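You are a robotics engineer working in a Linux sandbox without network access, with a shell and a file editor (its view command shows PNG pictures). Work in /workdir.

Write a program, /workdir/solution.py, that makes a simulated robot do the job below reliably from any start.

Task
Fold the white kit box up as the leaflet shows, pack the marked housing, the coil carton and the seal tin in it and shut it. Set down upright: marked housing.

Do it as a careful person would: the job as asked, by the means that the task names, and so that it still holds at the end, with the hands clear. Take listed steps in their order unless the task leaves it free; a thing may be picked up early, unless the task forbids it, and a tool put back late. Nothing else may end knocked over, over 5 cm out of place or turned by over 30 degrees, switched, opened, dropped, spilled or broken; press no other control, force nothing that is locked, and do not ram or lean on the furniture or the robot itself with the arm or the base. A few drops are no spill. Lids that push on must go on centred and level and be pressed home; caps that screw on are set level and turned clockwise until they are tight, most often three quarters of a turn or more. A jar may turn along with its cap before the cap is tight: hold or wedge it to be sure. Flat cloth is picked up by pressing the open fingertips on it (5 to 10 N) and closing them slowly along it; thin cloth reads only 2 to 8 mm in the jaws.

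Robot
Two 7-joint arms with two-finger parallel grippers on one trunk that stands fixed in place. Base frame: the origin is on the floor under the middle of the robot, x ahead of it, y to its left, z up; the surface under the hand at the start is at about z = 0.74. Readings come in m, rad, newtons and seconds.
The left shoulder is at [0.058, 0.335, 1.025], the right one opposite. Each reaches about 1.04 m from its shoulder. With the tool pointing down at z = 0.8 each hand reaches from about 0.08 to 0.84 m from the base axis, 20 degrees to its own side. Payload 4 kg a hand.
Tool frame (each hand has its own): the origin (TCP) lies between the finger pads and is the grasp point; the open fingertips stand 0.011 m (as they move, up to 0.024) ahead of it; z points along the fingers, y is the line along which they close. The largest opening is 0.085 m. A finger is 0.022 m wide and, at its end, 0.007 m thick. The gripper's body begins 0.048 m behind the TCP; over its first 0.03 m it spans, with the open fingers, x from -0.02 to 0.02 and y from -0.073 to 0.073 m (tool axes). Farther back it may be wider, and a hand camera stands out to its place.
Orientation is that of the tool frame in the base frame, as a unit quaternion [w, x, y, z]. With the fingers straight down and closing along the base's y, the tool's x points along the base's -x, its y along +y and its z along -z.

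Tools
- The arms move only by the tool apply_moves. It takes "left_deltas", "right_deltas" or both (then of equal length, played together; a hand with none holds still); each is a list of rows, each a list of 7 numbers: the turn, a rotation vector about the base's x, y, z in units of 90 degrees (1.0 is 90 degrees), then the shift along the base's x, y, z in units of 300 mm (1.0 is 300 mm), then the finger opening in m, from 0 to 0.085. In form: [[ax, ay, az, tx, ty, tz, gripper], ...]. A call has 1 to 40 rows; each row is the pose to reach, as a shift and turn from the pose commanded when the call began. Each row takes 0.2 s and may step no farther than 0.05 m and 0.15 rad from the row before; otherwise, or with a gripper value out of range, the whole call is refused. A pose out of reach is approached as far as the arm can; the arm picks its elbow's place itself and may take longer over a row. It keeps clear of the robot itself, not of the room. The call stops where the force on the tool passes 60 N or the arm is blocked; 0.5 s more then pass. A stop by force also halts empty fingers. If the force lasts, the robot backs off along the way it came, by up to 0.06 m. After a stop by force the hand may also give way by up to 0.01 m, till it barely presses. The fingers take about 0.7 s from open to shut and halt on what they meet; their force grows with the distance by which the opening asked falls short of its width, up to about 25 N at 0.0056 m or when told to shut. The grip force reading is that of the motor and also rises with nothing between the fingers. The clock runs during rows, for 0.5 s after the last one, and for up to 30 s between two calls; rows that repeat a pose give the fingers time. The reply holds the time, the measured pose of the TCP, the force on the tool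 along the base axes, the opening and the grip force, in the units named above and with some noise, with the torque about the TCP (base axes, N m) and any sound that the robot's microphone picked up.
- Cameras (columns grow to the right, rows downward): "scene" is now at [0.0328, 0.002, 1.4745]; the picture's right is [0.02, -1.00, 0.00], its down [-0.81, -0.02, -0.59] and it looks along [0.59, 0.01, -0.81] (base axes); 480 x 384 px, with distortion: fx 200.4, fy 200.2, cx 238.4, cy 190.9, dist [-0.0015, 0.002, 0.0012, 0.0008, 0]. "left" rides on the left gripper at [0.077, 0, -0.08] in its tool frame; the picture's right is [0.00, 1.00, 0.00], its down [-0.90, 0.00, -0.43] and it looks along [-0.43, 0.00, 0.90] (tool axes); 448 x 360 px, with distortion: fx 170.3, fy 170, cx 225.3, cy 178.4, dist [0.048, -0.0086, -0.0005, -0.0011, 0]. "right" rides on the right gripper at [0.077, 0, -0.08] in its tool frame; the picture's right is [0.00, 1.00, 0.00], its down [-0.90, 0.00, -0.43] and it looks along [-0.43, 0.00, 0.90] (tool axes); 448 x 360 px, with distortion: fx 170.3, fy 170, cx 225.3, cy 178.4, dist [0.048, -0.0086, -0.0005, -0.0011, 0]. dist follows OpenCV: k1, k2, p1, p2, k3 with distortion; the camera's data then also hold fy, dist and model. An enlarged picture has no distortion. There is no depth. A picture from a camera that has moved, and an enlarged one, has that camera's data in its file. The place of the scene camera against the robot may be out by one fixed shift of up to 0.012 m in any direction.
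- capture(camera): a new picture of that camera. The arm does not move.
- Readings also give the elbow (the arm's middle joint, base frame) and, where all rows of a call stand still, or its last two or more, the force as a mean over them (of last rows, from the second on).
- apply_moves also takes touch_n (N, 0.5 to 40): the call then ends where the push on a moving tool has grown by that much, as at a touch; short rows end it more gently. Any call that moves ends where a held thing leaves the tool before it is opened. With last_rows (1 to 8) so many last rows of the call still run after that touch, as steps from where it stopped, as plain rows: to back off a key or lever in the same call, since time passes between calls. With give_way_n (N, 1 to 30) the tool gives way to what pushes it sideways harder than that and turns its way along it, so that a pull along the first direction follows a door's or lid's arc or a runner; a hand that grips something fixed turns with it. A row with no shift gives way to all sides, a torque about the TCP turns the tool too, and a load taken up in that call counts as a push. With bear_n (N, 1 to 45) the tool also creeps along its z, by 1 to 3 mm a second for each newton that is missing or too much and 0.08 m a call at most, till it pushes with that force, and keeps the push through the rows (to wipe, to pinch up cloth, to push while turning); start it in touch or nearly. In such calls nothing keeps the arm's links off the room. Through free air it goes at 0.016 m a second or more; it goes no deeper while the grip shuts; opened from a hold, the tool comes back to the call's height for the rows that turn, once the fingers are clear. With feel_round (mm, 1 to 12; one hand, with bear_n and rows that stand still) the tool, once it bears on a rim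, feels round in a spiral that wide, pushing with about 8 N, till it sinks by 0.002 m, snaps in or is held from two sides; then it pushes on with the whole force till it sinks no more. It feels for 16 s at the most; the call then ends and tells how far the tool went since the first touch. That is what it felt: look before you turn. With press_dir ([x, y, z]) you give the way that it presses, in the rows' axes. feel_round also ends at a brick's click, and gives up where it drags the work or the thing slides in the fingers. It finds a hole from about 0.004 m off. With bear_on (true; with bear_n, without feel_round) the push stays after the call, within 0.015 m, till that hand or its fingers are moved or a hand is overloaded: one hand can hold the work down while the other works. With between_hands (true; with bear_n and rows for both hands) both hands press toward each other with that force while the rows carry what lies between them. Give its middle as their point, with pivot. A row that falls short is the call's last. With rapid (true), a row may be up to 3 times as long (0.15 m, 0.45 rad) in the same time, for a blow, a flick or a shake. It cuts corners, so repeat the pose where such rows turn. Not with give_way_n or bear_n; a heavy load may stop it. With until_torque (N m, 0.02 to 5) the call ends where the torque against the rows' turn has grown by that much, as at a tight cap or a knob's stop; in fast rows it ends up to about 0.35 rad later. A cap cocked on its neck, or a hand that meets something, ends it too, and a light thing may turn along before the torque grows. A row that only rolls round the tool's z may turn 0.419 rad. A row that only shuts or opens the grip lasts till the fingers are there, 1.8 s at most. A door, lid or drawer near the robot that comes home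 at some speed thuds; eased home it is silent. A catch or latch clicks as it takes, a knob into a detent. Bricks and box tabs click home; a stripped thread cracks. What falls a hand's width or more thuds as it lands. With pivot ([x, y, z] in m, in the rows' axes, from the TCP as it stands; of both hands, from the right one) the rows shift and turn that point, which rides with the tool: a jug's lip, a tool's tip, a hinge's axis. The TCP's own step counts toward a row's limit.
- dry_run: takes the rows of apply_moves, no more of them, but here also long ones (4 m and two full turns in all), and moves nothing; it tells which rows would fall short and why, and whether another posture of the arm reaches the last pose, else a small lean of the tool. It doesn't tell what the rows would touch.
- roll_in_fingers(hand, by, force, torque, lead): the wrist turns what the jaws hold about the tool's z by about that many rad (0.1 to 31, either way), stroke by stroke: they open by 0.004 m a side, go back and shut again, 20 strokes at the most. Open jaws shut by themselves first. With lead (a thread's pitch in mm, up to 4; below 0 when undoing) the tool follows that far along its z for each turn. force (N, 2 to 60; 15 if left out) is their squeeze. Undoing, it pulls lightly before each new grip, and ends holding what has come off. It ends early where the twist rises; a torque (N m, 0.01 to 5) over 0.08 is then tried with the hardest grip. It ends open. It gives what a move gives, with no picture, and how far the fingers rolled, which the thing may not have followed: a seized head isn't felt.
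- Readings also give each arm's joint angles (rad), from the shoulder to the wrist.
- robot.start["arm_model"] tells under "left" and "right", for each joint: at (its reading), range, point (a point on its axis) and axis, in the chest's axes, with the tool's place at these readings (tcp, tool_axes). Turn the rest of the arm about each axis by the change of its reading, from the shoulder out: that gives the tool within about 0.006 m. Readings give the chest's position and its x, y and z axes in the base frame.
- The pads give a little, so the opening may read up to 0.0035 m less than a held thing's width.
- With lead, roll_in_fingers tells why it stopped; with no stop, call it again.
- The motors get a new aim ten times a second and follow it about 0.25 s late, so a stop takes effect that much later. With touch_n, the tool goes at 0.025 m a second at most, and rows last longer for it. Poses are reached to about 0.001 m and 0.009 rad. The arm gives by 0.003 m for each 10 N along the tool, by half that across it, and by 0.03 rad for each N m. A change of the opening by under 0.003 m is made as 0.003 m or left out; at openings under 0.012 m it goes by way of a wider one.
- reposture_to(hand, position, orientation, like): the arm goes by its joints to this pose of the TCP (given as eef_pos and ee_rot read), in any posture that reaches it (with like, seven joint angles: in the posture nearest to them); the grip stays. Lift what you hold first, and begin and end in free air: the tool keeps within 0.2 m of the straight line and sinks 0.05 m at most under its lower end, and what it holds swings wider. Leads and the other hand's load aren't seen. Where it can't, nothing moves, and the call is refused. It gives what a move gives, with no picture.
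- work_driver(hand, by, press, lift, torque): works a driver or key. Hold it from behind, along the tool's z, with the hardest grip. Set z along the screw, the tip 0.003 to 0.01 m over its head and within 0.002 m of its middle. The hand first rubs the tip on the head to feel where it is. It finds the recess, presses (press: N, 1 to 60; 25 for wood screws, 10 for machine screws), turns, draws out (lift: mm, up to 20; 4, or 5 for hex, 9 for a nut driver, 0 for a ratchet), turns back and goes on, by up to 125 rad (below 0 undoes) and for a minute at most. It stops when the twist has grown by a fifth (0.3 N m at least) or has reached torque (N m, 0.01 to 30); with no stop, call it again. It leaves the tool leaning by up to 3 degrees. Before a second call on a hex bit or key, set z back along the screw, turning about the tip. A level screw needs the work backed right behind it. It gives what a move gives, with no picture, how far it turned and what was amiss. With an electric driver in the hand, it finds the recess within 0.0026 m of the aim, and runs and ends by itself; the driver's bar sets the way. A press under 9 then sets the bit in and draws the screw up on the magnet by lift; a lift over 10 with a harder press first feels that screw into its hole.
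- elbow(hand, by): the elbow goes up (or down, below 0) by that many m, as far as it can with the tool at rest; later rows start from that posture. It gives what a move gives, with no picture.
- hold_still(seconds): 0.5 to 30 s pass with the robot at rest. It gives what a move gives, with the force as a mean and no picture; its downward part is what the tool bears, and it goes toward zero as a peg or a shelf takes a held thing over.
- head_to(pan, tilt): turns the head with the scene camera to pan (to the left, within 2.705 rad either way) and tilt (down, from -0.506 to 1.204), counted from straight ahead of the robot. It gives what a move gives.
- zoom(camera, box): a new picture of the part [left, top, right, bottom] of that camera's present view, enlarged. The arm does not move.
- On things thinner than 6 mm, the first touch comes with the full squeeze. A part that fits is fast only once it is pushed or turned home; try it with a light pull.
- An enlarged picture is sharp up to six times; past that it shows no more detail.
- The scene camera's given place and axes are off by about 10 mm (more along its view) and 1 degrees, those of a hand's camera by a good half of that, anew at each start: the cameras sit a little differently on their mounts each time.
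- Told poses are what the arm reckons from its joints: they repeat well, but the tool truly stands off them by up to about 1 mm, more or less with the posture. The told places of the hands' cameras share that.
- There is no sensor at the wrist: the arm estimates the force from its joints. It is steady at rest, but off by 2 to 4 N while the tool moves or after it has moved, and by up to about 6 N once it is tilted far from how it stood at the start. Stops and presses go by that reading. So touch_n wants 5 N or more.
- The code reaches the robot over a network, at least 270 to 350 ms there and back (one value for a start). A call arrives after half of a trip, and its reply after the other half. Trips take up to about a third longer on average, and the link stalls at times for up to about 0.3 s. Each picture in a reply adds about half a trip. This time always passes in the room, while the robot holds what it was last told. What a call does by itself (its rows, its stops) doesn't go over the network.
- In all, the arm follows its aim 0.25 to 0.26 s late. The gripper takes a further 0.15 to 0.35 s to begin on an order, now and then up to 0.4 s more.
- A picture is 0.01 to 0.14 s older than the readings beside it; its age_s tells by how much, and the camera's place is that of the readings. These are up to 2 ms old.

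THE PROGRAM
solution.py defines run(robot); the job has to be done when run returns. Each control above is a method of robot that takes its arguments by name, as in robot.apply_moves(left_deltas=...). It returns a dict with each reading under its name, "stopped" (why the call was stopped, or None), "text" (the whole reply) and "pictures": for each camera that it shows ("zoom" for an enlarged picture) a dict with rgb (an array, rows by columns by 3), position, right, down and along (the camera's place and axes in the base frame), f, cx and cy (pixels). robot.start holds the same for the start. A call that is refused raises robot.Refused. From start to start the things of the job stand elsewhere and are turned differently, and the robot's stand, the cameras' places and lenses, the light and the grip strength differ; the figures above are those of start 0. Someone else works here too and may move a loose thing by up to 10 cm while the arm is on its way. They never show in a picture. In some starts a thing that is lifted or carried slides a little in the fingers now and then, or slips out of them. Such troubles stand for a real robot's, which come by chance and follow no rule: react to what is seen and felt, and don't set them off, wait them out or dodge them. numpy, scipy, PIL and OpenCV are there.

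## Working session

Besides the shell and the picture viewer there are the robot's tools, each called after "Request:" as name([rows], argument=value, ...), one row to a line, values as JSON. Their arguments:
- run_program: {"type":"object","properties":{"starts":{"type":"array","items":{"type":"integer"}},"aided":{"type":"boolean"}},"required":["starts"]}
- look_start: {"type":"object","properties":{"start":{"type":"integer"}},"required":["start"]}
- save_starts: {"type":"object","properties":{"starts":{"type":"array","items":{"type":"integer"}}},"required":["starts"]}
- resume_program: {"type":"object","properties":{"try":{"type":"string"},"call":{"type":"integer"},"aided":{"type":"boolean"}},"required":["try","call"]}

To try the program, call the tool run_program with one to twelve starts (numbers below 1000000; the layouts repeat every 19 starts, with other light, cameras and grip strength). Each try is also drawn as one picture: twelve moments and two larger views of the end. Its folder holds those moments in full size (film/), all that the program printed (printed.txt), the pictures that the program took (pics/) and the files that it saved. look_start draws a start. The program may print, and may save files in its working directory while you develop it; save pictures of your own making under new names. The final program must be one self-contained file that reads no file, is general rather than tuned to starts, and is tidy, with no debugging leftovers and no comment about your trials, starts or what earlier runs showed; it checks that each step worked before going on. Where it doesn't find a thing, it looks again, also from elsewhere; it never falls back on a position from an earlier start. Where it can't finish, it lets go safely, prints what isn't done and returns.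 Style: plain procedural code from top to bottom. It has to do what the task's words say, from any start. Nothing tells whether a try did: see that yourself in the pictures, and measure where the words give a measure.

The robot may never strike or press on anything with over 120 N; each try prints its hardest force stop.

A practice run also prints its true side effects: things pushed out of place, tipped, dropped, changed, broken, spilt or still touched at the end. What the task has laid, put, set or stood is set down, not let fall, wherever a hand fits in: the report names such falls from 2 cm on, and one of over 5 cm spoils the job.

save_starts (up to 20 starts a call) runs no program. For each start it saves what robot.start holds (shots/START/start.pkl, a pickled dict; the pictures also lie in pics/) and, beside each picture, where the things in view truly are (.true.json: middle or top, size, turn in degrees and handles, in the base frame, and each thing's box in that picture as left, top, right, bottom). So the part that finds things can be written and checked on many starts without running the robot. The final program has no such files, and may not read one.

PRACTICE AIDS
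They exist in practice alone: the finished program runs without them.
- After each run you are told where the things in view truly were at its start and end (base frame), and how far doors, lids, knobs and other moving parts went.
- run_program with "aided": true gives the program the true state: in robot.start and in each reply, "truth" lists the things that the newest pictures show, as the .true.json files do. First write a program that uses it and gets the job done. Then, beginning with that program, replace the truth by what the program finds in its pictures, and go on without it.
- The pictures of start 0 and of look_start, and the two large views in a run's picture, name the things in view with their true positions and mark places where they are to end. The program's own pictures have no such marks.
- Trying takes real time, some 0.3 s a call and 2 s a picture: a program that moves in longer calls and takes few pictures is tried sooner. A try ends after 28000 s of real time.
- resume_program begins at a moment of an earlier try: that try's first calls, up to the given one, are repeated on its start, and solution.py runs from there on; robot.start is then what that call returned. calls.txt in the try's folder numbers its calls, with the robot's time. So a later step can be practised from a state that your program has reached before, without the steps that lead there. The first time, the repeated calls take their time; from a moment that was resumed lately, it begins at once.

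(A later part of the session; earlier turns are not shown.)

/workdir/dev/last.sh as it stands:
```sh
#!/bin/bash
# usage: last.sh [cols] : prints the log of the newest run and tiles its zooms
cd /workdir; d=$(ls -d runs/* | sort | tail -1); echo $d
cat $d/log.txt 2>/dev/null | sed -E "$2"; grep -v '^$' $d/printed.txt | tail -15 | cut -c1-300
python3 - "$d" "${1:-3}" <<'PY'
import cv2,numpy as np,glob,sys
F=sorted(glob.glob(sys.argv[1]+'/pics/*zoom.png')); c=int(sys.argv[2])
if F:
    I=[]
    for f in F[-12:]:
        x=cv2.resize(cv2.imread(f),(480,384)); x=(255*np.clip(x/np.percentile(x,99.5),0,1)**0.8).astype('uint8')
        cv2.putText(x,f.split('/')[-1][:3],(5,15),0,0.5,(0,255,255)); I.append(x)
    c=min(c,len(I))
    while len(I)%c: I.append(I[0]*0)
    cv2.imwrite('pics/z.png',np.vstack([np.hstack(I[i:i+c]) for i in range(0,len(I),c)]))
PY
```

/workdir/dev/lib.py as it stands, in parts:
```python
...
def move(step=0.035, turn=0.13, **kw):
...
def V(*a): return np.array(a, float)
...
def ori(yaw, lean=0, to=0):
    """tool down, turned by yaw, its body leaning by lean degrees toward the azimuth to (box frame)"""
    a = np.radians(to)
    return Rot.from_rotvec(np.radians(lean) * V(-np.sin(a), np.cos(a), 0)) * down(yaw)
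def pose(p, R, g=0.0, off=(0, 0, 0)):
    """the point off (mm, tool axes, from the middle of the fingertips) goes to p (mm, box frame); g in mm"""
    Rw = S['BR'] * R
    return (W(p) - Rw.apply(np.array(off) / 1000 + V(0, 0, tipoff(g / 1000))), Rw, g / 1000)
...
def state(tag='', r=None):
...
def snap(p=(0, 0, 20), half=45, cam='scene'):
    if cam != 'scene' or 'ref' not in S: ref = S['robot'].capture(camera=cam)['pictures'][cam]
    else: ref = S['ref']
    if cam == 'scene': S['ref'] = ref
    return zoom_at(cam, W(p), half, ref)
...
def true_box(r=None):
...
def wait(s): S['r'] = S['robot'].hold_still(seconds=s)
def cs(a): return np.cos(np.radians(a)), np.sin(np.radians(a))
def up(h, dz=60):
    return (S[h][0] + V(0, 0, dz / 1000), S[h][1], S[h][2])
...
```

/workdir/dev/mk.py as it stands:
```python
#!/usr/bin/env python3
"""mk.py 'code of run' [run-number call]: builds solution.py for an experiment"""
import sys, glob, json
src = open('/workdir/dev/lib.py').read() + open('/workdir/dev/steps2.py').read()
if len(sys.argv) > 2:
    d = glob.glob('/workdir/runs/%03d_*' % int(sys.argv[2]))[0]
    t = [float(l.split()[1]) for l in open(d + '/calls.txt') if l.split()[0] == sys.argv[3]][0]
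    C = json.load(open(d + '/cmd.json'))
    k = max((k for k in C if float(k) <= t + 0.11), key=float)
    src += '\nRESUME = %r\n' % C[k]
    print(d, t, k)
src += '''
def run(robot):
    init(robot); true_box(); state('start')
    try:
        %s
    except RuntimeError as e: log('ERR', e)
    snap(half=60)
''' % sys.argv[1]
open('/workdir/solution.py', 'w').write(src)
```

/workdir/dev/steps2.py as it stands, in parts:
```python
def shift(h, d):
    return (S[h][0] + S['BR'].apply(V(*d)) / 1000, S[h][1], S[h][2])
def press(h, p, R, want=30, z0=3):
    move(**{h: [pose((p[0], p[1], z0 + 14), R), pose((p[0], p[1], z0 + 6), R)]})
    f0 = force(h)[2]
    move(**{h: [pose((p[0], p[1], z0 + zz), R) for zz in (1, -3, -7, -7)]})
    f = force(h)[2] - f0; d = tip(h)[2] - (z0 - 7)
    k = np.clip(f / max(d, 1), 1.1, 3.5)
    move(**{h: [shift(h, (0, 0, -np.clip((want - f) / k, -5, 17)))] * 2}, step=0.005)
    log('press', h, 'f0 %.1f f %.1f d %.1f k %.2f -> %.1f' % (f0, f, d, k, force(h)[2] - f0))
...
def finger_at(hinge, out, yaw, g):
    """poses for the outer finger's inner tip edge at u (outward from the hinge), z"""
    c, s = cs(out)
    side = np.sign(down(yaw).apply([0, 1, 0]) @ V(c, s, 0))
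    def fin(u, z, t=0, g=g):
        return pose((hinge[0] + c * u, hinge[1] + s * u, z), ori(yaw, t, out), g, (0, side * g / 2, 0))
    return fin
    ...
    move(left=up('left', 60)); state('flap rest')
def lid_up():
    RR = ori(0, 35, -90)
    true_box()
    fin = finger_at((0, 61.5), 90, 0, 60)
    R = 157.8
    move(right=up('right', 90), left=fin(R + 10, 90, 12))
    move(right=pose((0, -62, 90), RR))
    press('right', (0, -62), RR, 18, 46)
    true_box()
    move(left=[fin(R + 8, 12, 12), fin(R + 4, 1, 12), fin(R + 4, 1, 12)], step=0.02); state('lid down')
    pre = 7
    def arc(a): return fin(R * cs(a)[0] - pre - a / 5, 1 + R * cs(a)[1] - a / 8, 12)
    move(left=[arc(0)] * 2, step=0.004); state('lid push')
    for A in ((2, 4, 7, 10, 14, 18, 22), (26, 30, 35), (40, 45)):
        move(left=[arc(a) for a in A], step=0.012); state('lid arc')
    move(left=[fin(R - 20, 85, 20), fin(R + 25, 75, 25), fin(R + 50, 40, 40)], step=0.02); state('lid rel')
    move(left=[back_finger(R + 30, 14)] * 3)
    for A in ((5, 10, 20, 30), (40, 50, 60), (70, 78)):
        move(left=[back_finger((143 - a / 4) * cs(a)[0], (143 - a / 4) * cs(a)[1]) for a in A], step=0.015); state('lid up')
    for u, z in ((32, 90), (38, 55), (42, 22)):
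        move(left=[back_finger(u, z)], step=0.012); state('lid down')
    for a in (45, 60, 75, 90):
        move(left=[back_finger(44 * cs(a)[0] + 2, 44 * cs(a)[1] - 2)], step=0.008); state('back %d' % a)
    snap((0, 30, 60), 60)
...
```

```bash
cd /workdir; cat runs/027_start12/log.txt | cut -c1-220 | sed -E 's/Ls=89 Rs=89 //; s/[LR][FB]e=[0-9]+ //g'; sed -n '100,128p' runs/027_start12/calls.txt | tr '\n' ';'; tail -25 runs/029_start12/solution.py
```

```text
start | t176 F=89 T=82 I=97 box 0,0,1 -6 | L 41.2,19.4,90.3 F1,-1,0 g0.0 R -43.7,-58.2,7.9 F1,-0,1 g30.4 
press right f0 0.9 f 8.9 d 8.5 k 1.20 -> 19.9
wing push | t193 T=82 I=97 box 1,1,2 -6 | L -120.9,183.0,1.5 F-18,1,9 g0.0 R 1.8,125.6,4.3 F7,-4,20 g0.0 
wing arc | t196 T=82 I=97 Lw=7 box 1,1,2 -7 | L -100.1,181.5,24.0 F1,-1,1 g0.0 R 4.0,125.7,4.4 F9,-4,20 g0.0 
wing rel | t197 T=82 I=97 Lw=7 box 1,1,2 -7 | L -129.7,181.5,4.4 F1,-2,1 g0.0 R 3.8,125.7,4.3 F2,-5,21 g0.0 
wing 135 | t201 T=82 I=97 Lw=121 box 0,0,2 -8 | L -72.1,182.7,21.5 F-3,-2,5 g0.0 R 4.2,125.5,4.5 F6,-3,20 g0.0 
wing over | t202 T=82 I=97 Lw=171 box 0,0,2 -8 | L -61.7,182.5,7.3 F2,-2,5 g0.0 R 4.2,125.5,4.5 F6,-2,20 g0.0 
wing held | t209 T=82 I=97 Lw=172 box 0,0,2 -8 | L -61.8,182.5,7.1 F1,-2,5 g0.0 R 4.0,125.5,4.5 F6,-2,20 g0.0 
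wing rest | t212 T=82 I=97 Lw=102 box 0,0,2 -8 | L -93.9,181.4,71.6 F1,-1,-1 g0.0 R 3.9,125.5,4.5 F6,-2,20 g0.0 
wing push | t219 T=82 I=97 Lw=102 box -1,1,2 -7 | L 119.2,183.9,1.8 F14,2,1 g0.0 R -3.3,126.4,4.3 F-3,-4,23 g0.0 
wing arc | t222 T=82 I=97 Lw=102 Rw=46 box -1,1,2 -7 | L 107.8,184.8,27.1 F10,3,4 g0.0 R -4.4,126.5,4.5 F-3,-4,22 g0.0 
wing rel | t224 T=82 I=97 Lw=102 Rw=20 box -1,1,2 -7 | L 129.8,180.9,4.4 F1,-1,1 g0.0 R -4.4,126.5,4.5 F2,-2,21 g0.0 
wing 135 | t227 T=82 I=97 Lw=102 Rw=129 box 0,0,2 -7 | L 74.4,182.5,22.7 F5,-0,3 g0.0 R 0.4,125.8,4.5 F2,-2,20 g0.0 
wing over | t228 T=82 I=97 Lw=102 Rw=172 box 0,0,2 -7 | L 64.9,182.2,7.8 F1,-1,4 g0.0 R 0.4,125.8,4.5 F2,-2,20 g0.0 
wing held | t235 T=82 I=97 Lw=102 Rw=172 box 0,0,2 -7 | L 64.8,182.2,7.8 F1,-1,5 g0.0 R 0.4,125.8,4.5 F2,-2,20 g0.0 
wing rest | t239 T=82 I=97 Lw=102 Rw=102 box 0,1,2 -7 | L 93.7,181.2,70.8 F0,-1,-0 g0.0 R 0.4,125.9,4.5 F2,-2,20 g0.0 
press right f0 0.3 f 11.6 d 8.3 k 1.39 -> 22.7
flap push | t252 T=82 I=97 Lw=102 Rw=102 box 1,1,2 -7 | L 20.9,239.3,4.9 F-0,16,4 g27.3 R -17.0,156.5,4.1 F-1,-13,23 g0.0 
flap arc | t254 T=82 I=97 Fl=50 Lw=102 Rw=102 box 1,1,2 -7 | L 20.9,227.1,31.0 F-0,13,10 g26.4 R -16.8,156.6,4.0 F-1,-13,23 g0.0 
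flap rel | t256 T=82 I=97 Fl=19 Lw=102 Rw=102 box 1,1,2 -7 | L 20.4,247.2,7.0 F0,-2,1 g24.0 R -16.9,156.6,4.3 F1,-1,19 g0.0 
flap 135 | t260 T=82 I=97 Fl=129 Lw=102 Rw=102 box 0,0,2 -7 | L 20.9,191.2,26.9 F1,2,3 g24.4 R -19.0,155.3,4.2 F1,-1,19 g0.0 
flap over | t261 T=82 I=97 Fl=172 Lw=102 Rw=102 box 0,0,2 -7 | L 20.8,182.4,12.7 F1,1,7 g24.0 R -18.9,155.3,4.2 F1,-1,19 g0.0 
flap held | t268 T=82 I=97 Fl=172 Lw=102 Rw=102 box 0,0,2 -7 | L 20.8,182.2,12.8 F1,1,7 g24.0 R -18.8,155.4,4.2 F1,-1,19 g0.0 
flap rest | t271 T=82 I=97 Fl=102 Lw=102 Rw=102 box 0,0,2 -7 | L 19.9,212.5,90.6 F0,-0,-0 g24.0 R -18.9,155.4,4.3 F1,-0,19 g0.0 
100 209.3 s hold_still;101 210.9 s apply_moves;102 212.2 s apply_moves;103 214.6 s apply_moves;104 215.8 s apply_moves;105 217.4 s apply_moves;106 219.2 s apply_moves;107 221.7 s apply_moves;108 223.5 s apply_moves;109 226.7 s apply_moves;110 228.4 s apply_moves;111 235.2 s hold_still;112 236.8 s apply_moves;113 238.8 s apply_moves;114 239.1 s zoom;115 241.4 s apply_moves;116 242.6 s apply_moves;117 244.4 s apply_moves;118 246.2 s apply_moves;119 247.6 s apply_moves;120 249.2 s apply_moves;121 251.5 s apply_moves;122 253.9 s apply_moves;123 256.5 s apply_moves;124 259.7 s apply_moves;125 261.3 s apply_moves;126 268.1 s hold_still;127 269.8 s apply_moves;128 270.9 s apply_moves;    move(left=[fin(r * cs(a)[0], r * cs(a)[1], 40) for r, a in ((130, 80), (135, 62), (160, 52), (205, 48))] + [fin(200, 50, 38)], step=0.025); state('lid rel')
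    snap((0, 60, 60), 70)
def shut():
    true_box()
    def lead(u, z, t, g): return pose((0, 61.5 + u, z), ori(0, t, 90), g, (0, -g / 2, 0))
    def trail(u, z, t, g): return pose((0, 61.5 + u, z), ori(0, t, 90), g, (0, g / 2, 0))
    for u, z in ((110, 58), (70, 58), (40, 60), (20, 62), (5, 63), (-10, 63)):
        move(left=[lead(u, z, 38, 60)], step=0.012); state('roll %d' % u)
    move(left=[lead(-10, 63, 38, g) for g in (55, 50, 46, 46)]); state('narrow')
    move(left=[trail(1, 36, 38, 46)], step=0.005); state('upright')
    snap((0, 0, 50), 60)
    for z, t in ((35, 30), (34, 24), (33, 18), (32, 14), (30, 12)):
        move(left=[trail(0, z, t, 46)], step=0.005); state('down %d' % t)
    snap((0, 0, 50), 60)
    move(left=[trail(0, 50, 30, 46), trail(30, 90, 30, 46)], step=0.01); state('off')
    wait(3); state('later')

RESUME = {'left': [[0.5027708096213648, 0.3801771875425705, 0.7915239315680684], [0.057627607670763074, 0.9799341743798603, -0.19047990775057216, -0.011201672193910037], 0.024], 'right': [[0.4521495024924795, 0.3017761088551545, 0.7447883596989735], [0.05598910379971723, 0.9520720783639233, 0.3001871732336417, 0.017653296618470572], 0.0]}

def run(robot):
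    init(robot); true_box(); state('start')
    try:
        lid_up(); shut()
    except RuntimeError as e: log('ERR', e)
    snap(half=60)
```

```bash
cd /workdir; for r in 028 030; do echo $r; cat runs/${r}_start12/log.txt | cut -c1-220 | sed -E 's/Ls=89 Rs=89 //; s/[LR][FB]e=(8[89]|9[01]) //g; s/F=[0-9]+ T=8[0-9] I=9[0-9]//; s/ R [-0-9.,]+ / R /' | grep -vE '^(wing|flap|press)'; done
```

```text
028
start | t270 T=82 I=97 Fl=102 Lw=102 Rw=102 box 0,0,2 -7 | L 20.4,212.2,30.4 F1,-1,0 g24.0 R F1,-1,19 g0.0 
lid down | t281  Fl=102 Lw=102 Rw=102 box 0,0,1 -6 | L -0.1,193.5,8.7 F1,-0,2 g60.1 R F0,-3,17 g0.0 
lid push | t282  Fl=102 Lw=102 Rw=102 box 0,0,1 -6 | L 0.3,188.3,8.4 F1,8,4 g61.6 R F-0,-3,17 g0.0 
lid arc | t284  B=5 Lid=7 Fl=102 Lw=102 Rw=102 box 0,0,1 -6 | L 0.2,185.4,35.4 F2,7,0 g61.6 R F0,-4,17 g0.0 
lid arc | t285  B=10 Lid=16 Fl=102 Lw=102 Rw=102 box 0,0,1 -6 | L 0.3,174.7,67.1 F-1,7,3 g61.6 R F0,-4,17 g0.0 
lid arc | t287  B=12 Lid=34 Fl=102 Lw=102 Rw=102 box 0,0,1 -6 | L 0.3,152.8,98.0 F0,3,2 g60.5 R F0,-4,17 g0.0 
lid rel | t289  Lid=8 Fl=102 Lw=102 Rw=102 box 1,0,1 -6 | L 0.8,211.5,29.5 F1,0,1 g60.1 R F0,-3,17 g0.0 
lid up | t292  B=11 Lid=27 Fl=102 Lw=102 Rw=102 box 1,0,2 -6 tilt1 | L 0.5,158.0,88.8 F1,0,-2 g60.1 R F1,-4,17 g0.0 
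lid up | t294  B=36 Lid=34 Fl=102 Lw=102 Rw=102 box 1,0,2 -6 tilt1 | L -0.1,105.3,135.0 F1,2,0 g60.5 R F1,-3,17 g0.0 
lid up | t296  B=68 Lid=33 Fl=102 Lw=102 Rw=102 box 1,0,2 -6 | L -0.3,39.0,147.6 F0,0,1 g60.1 R F1,-3,17 g0.0 
lid rel | t300  Lid=10 Fl=82 Lw=102 Rw=102 box 1,0,1 -6 | L 0.6,236.9,78.9 F1,-1,1 g60.1 R F2,-2,17 g0.0 
roll 110 | t303  B=12 Lid=9 Fl=105 Lw=102 Rw=102 box 0,0,1 -6 | L 0.0,196.1,39.7 F1,-1,2 g60.1 R F1,-3,17 g0.0 
roll 70 | t304  B=20 Lid=10 Fl=102 Lw=102 Rw=102 box 0,0,1 -6 | L -0.3,155.5,39.9 F1,-1,1 g60.1 R F1,-3,16 g0.0 
roll 40 | t306  B=3 Lid=42 Fl=106 Lw=102 Rw=102 box 0,0,1 -6 | L 0.6,130.4,43.6 F-1,8,5 g60.7 R F2,-3,17 g0.0 
roll 20 | t307  Lid=55 Fl=126 Lw=102 Rw=102 box 0,0,1 -6 | L 1.0,115.4,52.5 F-4,17,20 g62.0 R F2,-3,17 g0.0 
roll 5 | t308  Lid=61 Fl=150 Lw=102 Rw=102 box 1,-4,1 -7 | L 2.7,101.7,56.6 F-3,19,29 g62.7 R F1,-7,18 g0.0 
roll -10 | t310  Lid=67 Fl=150 Lw=102 Rw=102 box 1,-4,1 -7 | L 3.0,93.6,60.1 F-6,26,34 g64.5 R F1,-7,18 g0.0 
narrow | t312  Lid=66 Fl=152 Lw=102 Rw=102 box 3,-9,1 -6 | L 3.8,89.9,58.5 F-2,27,18 g61.2 R F2,-11,20 g0.0 
upright | t314 Rs=89 LBe=87  B=11 Lid=26 Fl=164 Lw=102 Rw=102 box -1,-88,7 -7 tilt4 | L 0.3,45.2,51.4 F2,1,-0 g52.8 R F1,0,0 g0.0 
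down 30 | t317 Rs=89 LBe=87  B=15 Lid=31 Fl=107 Lw=102 Rw=102 box 0,-93,2 -6 | L 0.2,41.6,46.6 F1,-0,1 g48.4 R F2,1,1 g0.0 
down 24 | t318 LBe=87 T=82 I=96 B=15 Lid=32 Fl=112 Lw=102 Rw=102 box 1,-98,2 -6 | L 0.7,40.7,43.5 F0,-1,2 g48.0 R F2,0,0 g0.0 
down 18 | t319 LBe=87 T=82 I=96 B=15 Lid=33 Fl=118 Lw=102 Rw=102 box 1,-103,2 -6 | L 0.3,39.1,40.4 F0,-1,-1 g48.0 R F2,-1,1 g0.0 
down 14 | t320 LBe=87 T=82 I=96 B=15 Lid=33 Fl=121 Lw=102 Rw=102 box 1,-108,2 -6 | L 0.7,39.5,38.1 F0,0,0 g48.0 R F2,-1,1 g0.0 
down 12 | t321 LBe=87 T=82 I=96 B=14 Lid=33 Fl=124 Lw=102 Rw=102 box 1,-112,2 -6 | L 0.6,38.9,35.1 F1,-1,1 g47.5 R F2,-1,1 g0.0 
off | t324  B=15 Lid=33 Fl=91 Lw=102 Rw=102 box 0,-34,16 -6 tilt13 | L 0.1,71.8,102.0 F1,-0,0 g48.0 R F1,-1,0 g0.0 
later | t328  B=15 Lid=33 Fl=91 Lw=102 Rw=102 box 0,-34,16 -6 tilt13 | L 0.2,71.6,101.7 F1,-0,0 g48.0 R F1,-1,0 g0.0 
030
start | t176  box 0,0,1 -6 | L 41.2,19.4,90.3 F1,-1,0 g0.0 R F1,-0,1 g30.4 
lid down | t271  Fl=102 Lw=56 Rw=57 box 0,0,1 -5 | L 0.6,194.3,8.7 F1,1,4 g60.5 R F-1,-5,17 g0.0 
lid push | t272  Fl=102 Lw=56 Rw=57 box 0,0,1 -5 | L 0.8,188.7,8.5 F1,10,4 g62.0 R F-1,-5,18 g0.0 
lid arc | t275  B=1 Lid=28 Fl=105 Lw=56 Rw=57 box 0,0,1 -5 | L 0.2,172.8,65.1 F-1,7,3 g62.0 R F-0,-5,17 g0.0 
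lid arc | t276  B=1 Lid=48 Fl=105 Lw=56 Rw=57 box 0,0,1 -5 | L 0.2,149.1,94.4 F-1,4,3 g60.7 R F-0,-5,17 g0.0 
lid arc | t278  B=7 Lid=55 Fl=103 Lw=56 Rw=57 box 0,0,1 -5 | L 0.0,127.1,114.4 F1,0,1 g60.5 R F-1,-5,17 g0.0 
lid rel | t280  Lid=21 Fl=102 Lw=56 Rw=57 box 0,0,1 -5 | L 0.4,246.1,59.7 F1,0,0 g60.1 R F-1,-5,18 g0.0 
lid up | t285  B=7 Lid=38 Fl=102 Lw=56 Rw=57 box 0,1,1 -5 | L 0.5,184.2,64.1 F1,1,-1 g0.0 R F-1,-5,17 g0.0 
lid up | t287  B=19 Lid=58 Fl=102 Lw=56 Rw=57 box 0,1,2 -5 tilt1 | L 0.5,130.6,106.7 F1,1,-1 g0.0 R F-1,-6,18 g0.0 
lid up | t288  B=28 Lid=69 Fl=102 Lw=56 Rw=57 box 0,1,2 -5 tilt1 | L 0.4,92.6,116.3 F1,2,0 g0.0 R F-0,-5,18 g0.0 
lid down | t290 LBe=87  B=21 Lid=77 Fl=102 Lw=56 Rw=57 box 0,1,1 -5 | L 0.5,98.7,85.9 F1,1,2 g0.0 R F0,-5,18 g0.0 
lid down | t291 LBe=87  B=18 Lid=78 Fl=102 Lw=56 Rw=57 box 0,1,1 -5 | L 0.5,105.1,51.1 F2,2,3 g0.0 R F-0,-4,18 g0.0 
lid down | t292 LBe=87  B=9 Lid=84 Fl=102 Lw=56 Rw=57 box 0,1,1 -5 | L 0.5,110.6,18.8 F0,4,4 g0.0 R F0,-5,17 g0.0 
back 45 | t294 LBe=87  B=19 Lid=93 Fl=102 Lw=56 Rw=57 box 0,1,1 -5 | L 0.4,103.5,25.1 F0,7,3 g0.0 R F0,-5,17 g0.0 
back 60 | t295 LBe=87  B=33 Lid=101 Fl=102 Lw=56 Rw=57 box 0,1,1 -5 | L 0.8,95.0,32.5 F1,8,3 g0.0 R F0,-5,17 g0.0 
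back 75 | t296 LBe=87  B=46 Lid=98 Fl=102 Lw=48 Rw=48 box 0,1,1 -5 | L 0.7,87.1,39.2 F-2,11,8 g0.0 R F0,-5,17 g0.0 
back 90 | t297 LBe=87  B=62 Lid=90 Fl=102 Lw=38 Rw=38 box 1,1,1 -5 | L 1.1,76.9,44.9 F-4,16,18 g0.0 R F1,-5,17 g0.0 
drag 0 | t299  B=70 Lid=80 Fl=102 Lw=37 Rw=37 box 1,0,1 -5 | L 1.3,70.6,48.2 F-1,8,8 g0.0 R F0,-6,18 g0.0 
drag -8 | t300  B=76 Lid=70 Fl=102 Lw=37 Rw=37 box 1,0,1 -5 | L 1.1,62.8,52.8 F2,7,4 g0.0 R F0,-6,18 g0.0 
drag -18 | t302  B=77 Lid=71 Fl=102 Lw=32 Rw=32 box 1,0,1 -5 | L 0.6,52.4,58.1 F1,6,3 g0.0 R F0,-6,18 g0.0 
drag -28 | t303  B=79 Lid=78 Fl=102 Lw=20 Rw=20 box 1,0,1 -5 | L 0.9,42.3,58.3 F1,6,6 g0.0 R F0,-6,17 g0.0 
drag -38 | t304  B=80 Lid=88 Fl=102 Lw=4 Rw=4 box 1,0,1 -5 | L 1.0,31.1,55.4 F2,4,6 g0.0 R F0,-6,17 g0.0 
drag -46 | t306  B=81 Lid=94 Fl=102 Lw=-11 Rw=-11 box 1,0,1 -5 | L 1.6,23.8,51.9 F1,6,8 g0.0 R F0,-6,18 g0.0 
drag -52 | t307  B=82 Lid=94 Fl=102 Lw=-15 Rw=-15 box 1,0,1 -5 | L 1.5,18.4,50.4 F0,6,10 g0.0 R F1,-6,18 g0.0 
home | t309 Rs=89 LBe=93 RBe=93  B=84 Lid=95 Fl=102 Rw=-22 box 1,0,1 -5 | L 2.3,5.4,48.3 F1,7,13 g0.0 R F0,-6,18 g0.0 
held | t318 LBe=101 RBe=101  B=90 Lid=90 Fl=102 box 1,1,1 -5 | L 1.6,1.4,48.1 F1,0,13 g0.0 R F1,-6,15 g0.0 
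eased | t319 Ls=89 LBe=101 RBe=101  B=90 Lid=89 Fl=102 Lw=-18 box 1,1,1 -5 | L 1.0,1.7,49.3 F2,0,3 g0.0 R F0,-7,16 g0.0 
off | t321  B=65 Lid=67 Fl=102 Lw=-3 Rw=-3 box 1,1,1 -5 | L 0.8,7.5,126.9 F1,-1,1 g0.0 R F1,-6,15 g0.0 
later | t327  B=65 Lid=67 Fl=102 Lw=-3 Rw=-3 box 1,1,1 -5 | L 0.5,7.4,126.3 F1,-0,0 g0.0 R F1,-6,15 g0.0 
```

```bash
cd /workdir; python3 - <<'E'
s=open('dev/steps2.py').read()
s=s[:s.index('def lid_up')]
s+='''def lid_pt(B, L, s, f=None, h=0):
    """outer face of the lid (or of the flap) as y, z"""
    p = V(61.5, 1.5) + 43.1 * V(*cs(B)) + s * V(*cs(B + L))
    a = B + L
    if f is not None: a += f; p = p + h * V(*cs(a))
    return p + 1.5 * V(*cs(a - 90))
def lid_up(tilt=33):
    RR = ori(0, 45, -90)
    true_box()
    fin = finger_at((0, 61.5), 90, 0, 60)
    R = 157.8
    move(right=up('right', 90), left=fin(R + 25, 90, tilt))
    move(right=pose((0, -62, 90), RR))
    press('right', (0, -62), RR, 18, 49)
    true_box()
    move(left=[fin(R + 14, 14, tilt), fin(R + 5, 4.5, tilt), fin(R + 5, 4.5, tilt)], step=0.02); state('lid down')
    pre = 7
    def arc(a): return fin(R * cs(a)[0] - pre - a / 5, 4.5 + R * cs(a)[1], tilt)
    move(left=[arc(0)] * 2, step=0.004); state('lid push')
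    for A in ((2, 4, 7, 10), (14, 18, 23)):
        move(left=[arc(a) for a in A], step=0.012); state('lid arc')
    wait(2)
    move(left=[fin(R + 5, 55, tilt), fin(R + 40, 50, tilt), fin(R + 60, 110, 45)], step=0.02); state('lid rel')
    def lead(p, t=50, g=0): return pose((0, p[0], p[1]), ori(0, t, 90), g, (0, -g / 2 - 7, 0))
    move(left=[lead((R + 130, 110)), lead((R + 130, 60)), lead((R + 100, 16))]); state('lid ready')
    move(left=[lead((61.5 + 148, 15))], step=0.012); state('lid under')
    for A in (((3, 22), (10, 25)), ((20, 25), (30, 25)), ((45, 25), (60, 25)), ((75, 25), (92, 25))):
        move(left=[lead(lid_pt(B, L, 104) - V(0, 9) * (B < 50)) for B, L in A], step=0.015); state('lid up %d' % A[-1][0])
    wait(4); state('held')
    snap((0, 30, 60), 70)
    for s in (80, 55, 35):
        move(left=[lead(lid_pt(92, 28, s), 45)], step=0.012); state('lid slide %d' % s)
    p = lid_pt(92, 28, 35)
    move(left=[lead(p, 45, g) for g in (14, 22, 30, 38, 46, 46)]); state('opened')
    move(left=[straddle(38)], step=0.005); state('straddle')
def straddle(t, z=36): return pose((0, 62.5, z), ori(0, t, 90), 46, (0, 23, 0))
def shut(f0=56, f1=106, h=20):
    g = 40
    def fin(p, t=50): return pose((0, p[0], p[1]), ori(0, t, -90), g, (0, g / 2 + 5, 0))
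    move(right=[shift('right', (0, -15, 20))], step=0.01); state('right off')
    move(right=[fin((-100, 90)), fin(lid_pt(90, 61, 113.2, f0, h) + V(-10, 12))] * 1); state('flap ready')
    snap((0, -30, 60), 50)
    for F in ((f0, 65, 75), (85, 95), (f1,)):
        move(right=[fin(lid_pt(90, 62, 113.2, f, h)) for f in F], step=0.005); state('flap in %d' % F[-1])
    for L, t in ((67, 34), (72, 30), (76, 27)):
        move(right=[fin(lid_pt(90, L, 113.2, f1, h - (L - 62) / 4))], left=straddle(t, 35), step=0.005); state('flap down %d' % L)
    snap((0, -30, 60), 50)
    move(right=[fin((-70, 60)), fin((-75, 95)), fin((-38, 85), 35)], step=0.015); state('flap left')
    for z in (62, 54, 48, 42):
        move(right=[fin((-38, z + 3), 35)], step=0.005); state('home %d' % z)
    wait(6); state('held')
    move(left=[straddle(27, 40), pose((0, 75, 60), ori(0, 27, 90), 46, (0, 23, 0)), pose((0, 120, 100), ori(0, 27, 90), 46, (0, 23, 0))], step=0.01); state('left off')
    move(right=[fin((-40, 60), 35), fin((-60, 120), 35)], step=0.01); state('right off')
    wait(10); state('later')
'''
open('dev/steps2.py','w').write(s)
E
python3 dev/mk.py 'flap(108,3); lid_up(); shut()' 27 113
```

```text
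/workdir/runs/027_start12 238.8 238.8
```

Request:
resume_program(try="027_start12", call=113, aided=true)

```text
start 12: the program ran to its end; ended at 356 s after 58 calls; force stops 0; side effects: none; picture: runs/031_start12/film.png
truly, at the start (base frame, m): white kit box middle [0.454, 0.152, 0.741], turned -3.0 degrees; marked housing middle [0.461, -0.198, 0.756], turned 101.0 degrees; white kit box inside top [0.454, 0.153, 0.743], turned -3.0 degrees; coil carton middle [0.374, -0.121, 0.755], turned 73.0 degrees; seal tin middle [0.57, -0.194, 0.75], turned -49.0 degrees; white kit box right side middle [0.557, 0.147, 0.741], turned to 0.0 degrees (shut 90.0, open 0.0); white kit box right front ear middle [0.553, 0.062, 0.741], turned to -0.0 degrees (shut 90.0, open 0.0); white kit box front wall middle [0.45, 0.069, 0.741], turned to -0.0 degrees (shut 90.0, open 0.0); white kit box right back ear middle [0.561, 0.229, 0.741], turned to 0.0 degrees (shut 90.0, open 0.0); white kit box wall top middle [0.449, 0.044, 0.741], turned to -0.0 degrees (shut 90.0, open 0.0); white kit box back wall middle [0.458, 0.235, 0.741], turned to -0.0 degrees (shut 90.0, open 0.0); white kit box inner wall middle [0.448, 0.019, 0.741], turned to 0.0 degrees (shut 90.0, open 0.0); white kit box left side middle [0.351, 0.157, 0.741], turned to 0.0 degrees (shut 90.0, open 0.0); leaflet middle [0.769, 0.034, 0.873], turned -96.0 degrees; white kit box right lid wing middle [0.555, 0.311, 0.741], turned to 0.0 degrees (shut 90.0, open 0.0); white kit box left front ear middle [0.347, 0.072, 0.741], turned to -0.0 degrees (shut 90.0, open 0.0)
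truly, at the end (base frame, m): white kit box middle [0.458, 0.172, 0.742], turned -6.0 degrees; marked housing middle [0.461, -0.198, 0.756], turned 101.0 degrees; white kit box inside top [0.458, 0.174, 0.743], turned -6.0 degrees; coil carton middle [0.374, -0.121, 0.755], turned 73.0 degrees; seal tin middle [0.57, -0.194, 0.75], turned -49.0 degrees; white kit box wall top middle [0.451, 0.114, 0.785], turned to 80.2 degrees (shut 90.0, open 0.0); white kit box front wall middle [0.451, 0.111, 0.763], turned to 89.4 degrees (shut 90.0, open 0.0); white kit box inner wall middle [0.451, 0.118, 0.764], turned to 98.7 degrees (shut 90.0, open 0.0); white kit box left front ear middle [0.397, 0.12, 0.764], turned to 89.5 degrees (shut 90.0, open 0.0); white kit box left back ear middle [0.407, 0.238, 0.764], turned to 87.2 degrees (shut 90.0, open 0.0); white kit box right back ear middle [0.521, 0.225, 0.764], turned to 87.7 degrees (shut 90.0, open 0.0); white kit box back wall middle [0.467, 0.255, 0.742], turned to -0.1 degrees (shut 90.0, open 0.0); white kit box lid middle [0.476, 0.333, 0.742], turned to 0.3 degrees (shut 90.0, open 0.0); white kit box left lid wing middle [0.403, 0.344, 0.757], turned to 101.6 degrees (shut 90.0, open 0.0); white kit box right lid wing middle [0.549, 0.327, 0.757], turned to 101.9 degrees (shut 90.0, open 0.0); white kit box right side middle [0.539, 0.163, 0.763], turned to 88.7 degrees (shut 90.0, open 0.0)
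truly, parts that move: white kit box right side turns from 90 (shut) to 0 (open) degrees: 0 at the start, 0 to 88.9 on the way, 88.7 at the end; white kit box right front ear turns from 90 (shut) to 0 (open) degrees: -0 at the start, -0 to -0 on the way, -0 at the end; white kit box front wall turns from 90 (shut) to 0 (open) degrees: -0 at the start, -0 to 90.7 on the way, 89.4 at the end; white kit box right back ear turns from 90 (shut) to 0 (open) degrees: 0 at the start, 0 to 88.1 on the way, 87.7 at the end; white kit box wall top turns from 90 (shut) to 0 (open) degrees: -0 at the start, -0 to 81.6 on the way, 80.2 at the end; white kit box back wall turns from 90 (shut) to 0 (open) degrees: -0 at the start, -0.2 to 4.2 on the way, -0.1 at the end; white kit box inner wall turns from 90 (shut) to 0 (open) degrees: 0 at the start, 0 to 98.7 on the way, 98.7 at the end; white kit box left side turns from 90 (shut) to 0 (open) degrees: 0 at the start, 0 to 88.9 on the way, 88.7 at the end
```

```bash
cd /workdir; dev/last.sh 2 's/[LR]s=89 //g; s/[LR][FB]e=(8[89]|9[01]) //g; s/F=[0-9]+ T=8[0-9] I=9[0-9]//; s/[LR]w=102 //g'
```

```text
runs/031_start12
start | t239 T=82 I=97 box 0,0,2 -7 | L 94.1,180.2,70.8 F0,-1,-0 g0.0 R 0.6,125.1,4.2 F2,-2,20 g0.0 
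press right f0 0.6 f 10.5 d 8.5 k 1.23 -> 28.4
flap push | t252 T=82 I=97 box 0,1,2 -6 | L 19.8,240.0,4.7 F-1,16,6 g27.3 R -18.2,155.5,4.0 F-3,-17,30 g0.0 
flap arc | t254 T=82 I=97 Fl=49 box 0,1,2 -6 | L 20.1,227.9,30.9 F-1,13,10 g26.8 R -18.1,155.6,3.9 F-2,-16,29 g0.0 
flap rel | t256 T=82 I=97 Fl=18 box 0,1,2 -6 | L 20.0,246.3,6.1 F2,-1,2 g24.0 R -18.1,155.7,4.2 F-0,-5,26 g0.0 
flap over | t260 T=82 I=97 Fl=102 box 0,0,2 -6 | L 20.4,202.6,30.5 F1,5,-0 g24.9 R -18.1,154.7,4.2 F-1,-4,26 g0.0 
flap held | t263 T=82 I=97 Fl=103 box 0,0,2 -6 | L 20.4,202.3,30.4 F1,5,-0 g24.9 R -18.0,154.7,4.2 F-0,-4,26 g0.0 
flap rest | t266 T=82 I=97 Fl=58 box 0,0,2 -6 | L 19.8,224.1,83.9 F1,-0,-1 g24.0 R -18.0,154.8,4.2 F-0,-4,25 g0.0 
press right f0 0.7 f 2.8 d 2.1 k 1.32 -> -0.2
lid down | t277  box 0,-4,1 -6 | L 1.1,200.4,21.5 F1,2,5 g60.7 R 1.4,-70.3,30.5 F1,-4,0 g0.0 
lid push | t278  Fl=9 box 0,-3,2 -6 | L 1.4,187.4,21.8 F1,1,5 g60.5 R 1.4,-69.5,31.0 F2,-2,-0 g0.0 
lid arc | t280  Fl=19 box 0,0,1 -6 | L 0.4,182.4,47.6 F0,1,-1 g60.1 R 1.3,-68.5,30.7 F2,-0,-0 g0.0 
lid arc | t282  Fl=19 box 0,0,1 -6 | L 0.3,170.1,81.6 F0,0,-1 g60.1 R 1.3,-68.5,30.7 F2,-0,-0 g0.0 
lid rel | t287 LBe=87  Fl=19 box 0,0,1 -6 | L 0.8,257.8,131.0 F1,-0,1 g60.1 R 1.3,-68.5,30.9 F2,-0,-0 g0.0 
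lid ready | t290  Fl=19 box 0,0,1 -6 | L 0.4,262.3,11.2 F0,-0,1 g0.0 R 1.3,-68.5,30.8 F2,0,-0 g0.0 
lid under | t291  Fl=42 box 2,-13,2 -6 | L 1.8,232.0,23.8 F-1,28,25 g0.0 R 3.7,-79.3,30.7 F3,-20,6 g0.0 
lid up 10 | t293  B=4 Lid=7 Fl=115 box 0,-3,2 -6 | L 0.4,194.7,54.7 F1,3,1 g0.0 R 1.4,-69.7,30.4 F3,-3,1 g0.0 
lid up 30 | t295  Fl=59 box 1,2,2 -6 | L -0.1,163.3,93.3 F1,1,-0 g0.0 R 1.1,-68.5,31.0 F1,0,-0 g0.0 
lid up 60 | t297 LBe=87  box 1,2,2 -6 | L 0.1,97.1,137.3 F1,1,0 g0.0 R 1.0,-68.5,30.9 F1,0,-0 g0.0 
lid up 92 | t299 LBe=87  box 1,2,2 -6 | L 0.1,17.9,132.4 F1,-0,0 g0.0 R 1.0,-68.5,31.0 F1,0,-0 g0.0 
held | t304 LBe=87  box 1,2,2 -6 | L 0.4,18.3,132.6 F2,0,0 g0.0 R 1.1,-68.5,31.0 F1,0,-1 g0.0 
lid slide 80 | t306 LBe=87  box 1,2,2 -6 | L 0.6,26.0,109.5 F1,-0,1 g0.0 R 1.1,-68.5,31.0 F2,0,-0 g0.0 
lid slide 55 | t308 LBe=87  box 1,2,2 -6 | L 0.8,38.4,87.4 F1,-2,1 g0.0 R 1.1,-68.5,31.0 F2,0,-1 g0.0 
lid slide 35 | t309 LBe=87  box 1,2,2 -6 | L 0.7,48.4,70.4 F-0,-1,1 g0.0 R 1.1,-68.5,31.0 F2,0,-1 g0.0 
opened | t311 LBe=87  box 1,2,2 -6 | L 0.8,64.9,54.4 F1,-1,1 g46.4 R 1.1,-68.5,31.0 F2,0,-0 g0.0 
straddle | t313 LBe=87  box 1,2,2 -6 | L 0.4,44.3,50.1 F1,0,1 g46.4 R 1.1,-68.5,31.0 F1,0,-1 g0.0 
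right off | t314 LBe=87  box 1,2,2 -6 | L 0.4,44.3,50.1 F1,0,1 g46.4 R 1.2,-83.7,51.0 F3,-0,-1 g0.0 
flap ready | t316 LBe=87  box 1,2,2 -6 | L 0.5,44.4,50.1 F1,0,1 g46.4 R 0.0,-82.5,85.1 F3,-0,0 g40.0 
flap in 75 | t318 LBe=87  box 1,2,2 -6 | L 0.4,44.4,50.1 F1,-0,1 g46.4 R 0.5,-69.6,65.0 F2,1,-0 g40.0 
flap in 95 | t320 LBe=87  box 1,2,2 -6 | L 0.4,44.4,50.1 F1,0,1 g46.4 R 0.2,-64.2,61.2 F2,-1,-0 g40.0 
flap in 106 | t321 LBe=87  box 1,2,2 -6 | L 0.4,44.3,50.1 F1,0,1 g46.4 R -0.3,-61.0,59.7 F1,1,0 g40.0 
flap down 67 | t322 LBe=87  box 1,2,2 -6 | L 0.5,43.1,48.6 F1,-1,1 g46.4 R 0.0,-63.6,51.3 F2,-0,1 g40.0 
flap down 72 | t323 LBe=87  box 1,2,2 -6 | L 0.7,42.4,46.1 F1,-1,1 g46.4 R 0.0,-65.2,43.7 F1,1,-1 g40.0 
flap down 76 | t324 LBe=87  box 1,2,2 -6 | L 1.1,41.7,45.6 F1,-0,0 g46.4 R 0.1,-66.3,37.0 F2,-0,1 g40.0 
flap left | t327 LBe=87  box 1,2,2 -6 | L 0.8,41.8,45.5 F1,-1,0 g46.4 R 0.3,-59.0,70.8 F2,0,-1 g40.0 
home 62 | t329 LBe=87  box 1,2,2 -6 | L 0.9,41.7,45.4 F1,-1,0 g46.4 R -0.4,-58.7,51.5 F1,-1,-0 g40.0 
home 54 | t330 LBe=87  box 1,2,2 -6 | L 0.9,41.7,45.5 F1,-1,1 g46.4 R 0.3,-58.8,43.0 F1,-0,0 g40.0 
home 48 | t331 LBe=87  box 1,2,2 -6 | L 0.9,41.7,45.5 F0,-1,0 g46.4 R 0.5,-59.3,36.8 F1,1,-1 g40.0 
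home 42 | t332 LBe=87  box 1,2,2 -6 | L 0.9,41.7,45.5 F1,-1,1 g46.4 R -0.5,-59.2,31.0 F1,0,0 g40.0 
held | t339 LBe=87  box 1,2,2 -6 | L 0.9,41.7,45.4 F1,-1,1 g46.4 R -0.2,-59.2,31.1 F1,0,0 g40.0 
left off | t342 LBe=87  box 1,2,2 -6 | L 0.2,99.5,110.6 F1,-2,0 g46.4 R -0.2,-59.3,31.1 F1,0,0 g40.0 
right off | t345 LBe=87  box 1,2,2 -6 | L 0.2,99.2,110.3 F1,-2,0 g46.4 R 0.4,-82.0,106.0 F2,0,1 g40.0 
later | t356 LBe=87  box 1,2,2 -6 | L 0.2,99.2,110.4 F1,-2,0 g46.4 R 0.3,-81.5,105.8 F2,0,1 g40.0 
```

```bash
cd /workdir; python3 - <<'E'
s=open('dev/steps2.py').read()
s=s.replace("""left=fin(R + 25, 90, tilt))
    move(right=pose((0, -62, 90), RR))
    press('right', (0, -62), RR, 18, 49)""","""left=fin(R + 35, 90, tilt))
    move(right=pose((0, -55, 90), RR))
    press('right', (0, -55), RR, 18, 51)""")
s=s.replace("[fin(R + 14, 14, tilt), fin(R + 5, 4.5, tilt), fin(R + 5, 4.5, tilt)]","[fin(R + 35, 20, tilt), fin(R + 22, 6, tilt), fin(R + 5, 4.5, tilt), fin(R + 5, 4.5, tilt)]")
s=s.replace("def lid_up(tilt=33):\n    RR = ori(0, 45, -90)","def lid_up(tilt=33):\n    RR = ori(0, 40, -90)")
s=s.replace("    for A in ((2, 4, 7, 10), (14, 18, 23)):\n        move(left=[arc(a) for a in A], step=0.012); state('lid arc')\n","    for A in ((2, 4, 7, 10), (14, 18, 23)):\n        move(left=[arc(a) for a in A], step=0.012); a = state('lid arc')\n    if a.get('Lid', 0) < 10: raise RuntimeError('no lift')\n")
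s=s.replace("state('lid up %d' % A[-1][0])\n","a = state('lid up %d' % A[-1][0])\n    if a.get('B', 0) < 50: raise RuntimeError('no B')\n")
open('dev/steps2.py','w').write(s)
E
grep -n "s hold_still" runs/031_start12/calls.txt | tail -5; sed -n '122,128p' runs/031_start12/calls.txt
```

```text
124:124 263.4 s hold_still
136:136 284.4 s hold_still
144:144 304.2 s hold_still
167:167 339.2 s hold_still
170:170 355.6 s hold_still
122 255.9 s apply_moves
123 259.5 s apply_moves
124 263.4 s hold_still
125 265.0 s apply_moves
126 266.2 s apply_moves
127 267.6 s apply_moves
128 270.1 s apply_moves
```

```bash
cd /workdir; python3 dev/mk.py 'lid_up(); shut()' 31 126
```

```text
/workdir/runs/031_start12 266.2 266.2
```

Request:
resume_program(try="031_start12", call=126, aided=true)

```text
start 12: the program ran to its end; ended at 356 s after 45 calls; force stops 0; side effects: none; picture: runs/032_start12/film.png
truly, at the start (base frame, m): white kit box middle [0.454, 0.152, 0.741], turned -3.0 degrees; marked housing middle [0.461, -0.198, 0.756], turned 101.0 degrees; white kit box inside top [0.454, 0.153, 0.743], turned -3.0 degrees; coil carton middle [0.374, -0.121, 0.755], turned 73.0 degrees; seal tin middle [0.57, -0.194, 0.75], turned -49.0 degrees; white kit box right side middle [0.557, 0.147, 0.741], turned to 0.0 degrees (shut 90.0, open 0.0); white kit box right front ear middle [0.553, 0.062, 0.741], turned to -0.0 degrees (shut 90.0, open 0.0); white kit box front wall middle [0.45, 0.069, 0.741], turned to -0.0 degrees (shut 90.0, open 0.0); white kit box right back ear middle [0.561, 0.229, 0.741], turned to 0.0 degrees (shut 90.0, open 0.0); white kit box wall top middle [0.449, 0.044, 0.741], turned to -0.0 degrees (shut 90.0, open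 0.0); white kit box back wall middle [0.458, 0.235, 0.741], turned to -0.0 degrees (shut 90.0, open 0.0); white kit box inner wall middle [0.448, 0.019, 0.741], turned to 0.0 degrees (shut 90.0, open 0.0); white kit box left side middle [0.351, 0.157, 0.741], turned to 0.0 degrees (shut 90.0, open 0.0); leaflet middle [0.769, 0.034, 0.873], turned -96.0 degrees; white kit box right lid wing middle [0.555, 0.311, 0.741], turned to 0.0 degrees (shut 90.0, open 0.0); white kit box left front ear middle [0.347, 0.072, 0.741], turned to -0.0 degrees (shut 90.0, open 0.0)
truly, at the end (base frame, m): white kit box middle [0.443, 0.06, 0.741], turned -6.0 degrees; marked housing middle [0.461, -0.198, 0.756], turned 101.0 degrees; white kit box inside top [0.443, 0.062, 0.743], turned -6.0 degrees; coil carton middle [0.374, -0.121, 0.755], turned 73.0 degrees; seal tin middle [0.57, -0.194, 0.75], turned -49.0 degrees; white kit box lid middle [0.454, 0.165, 0.829], turned to 23.8 degrees (shut 90.0, open 0.0); white kit box lid flap middle [0.454, 0.171, 0.897], turned to 52.4 degrees (shut 90.0, open 0.0); white kit box wall top middle [0.437, 0.002, 0.785], turned to 90.3 degrees (shut 90.0, open 0.0); white kit box right lid wing middle [0.526, 0.144, 0.835], turned to 101.8 degrees (shut 90.0, open 0.0); white kit box left lid wing middle [0.379, 0.159, 0.836], turned to 101.5 degrees (shut 90.0, open 0.0); white kit box inner wall middle [0.438, 0.006, 0.763], turned to 88.8 degrees (shut 90.0, open 0.0); white kit box front wall middle [0.437, -0.001, 0.763], turned to 89.3 degrees (shut 90.0, open 0.0); white kit box back wall middle [0.451, 0.135, 0.758], turned to 49.7 degrees (shut 90.0, open 0.0); white kit box right back ear middle [0.506, 0.113, 0.763], turned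 to 88.1 degrees (shut 90.0, open 0.0); white kit box left back ear middle [0.392, 0.125, 0.763], turned to 87.6 degrees (shut 90.0, open 0.0); white kit box right side middle [0.524, 0.052, 0.763], turned to 89.4 degrees (shut 90.0, open 0.0)
truly, parts that move: white kit box right side turns from 90 (shut) to 0 (open) degrees: 0 at the start, 0 to 89.4 on the way, 89.4 at the end; white kit box right front ear turns from 90 (shut) to 0 (open) degrees: -0 at the start, -0 to -0 on the way, -0 at the end; white kit box front wall turns from 90 (shut) to 0 (open) degrees: -0 at the start, -0 to 90.7 on the way, 89.3 at the end; white kit box right back ear turns from 90 (shut) to 0 (open) degrees: 0 at the start, 0 to 90.2 on the way, 88.1 at the end; white kit box wall top turns from 90 (shut) to 0 (open) degrees: -0 at the start, -0 to 90.4 on the way, 90.3 at the end; white kit box back wall turns from 90 (shut) to 0 (open) degrees: -0 at the start, -0.2 to 90.6 on the way, 49.7 at the end; white kit box inner wall turns from 90 (shut) to 0 (open) degrees: 0 at the start, 0 to 97.1 on the way, 88.8 at the end; white kit box left side turns from 90 (shut) to 0 (open) degrees: 0 at the start, 0 to 89.4 on the way, 89.4 at the end
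```

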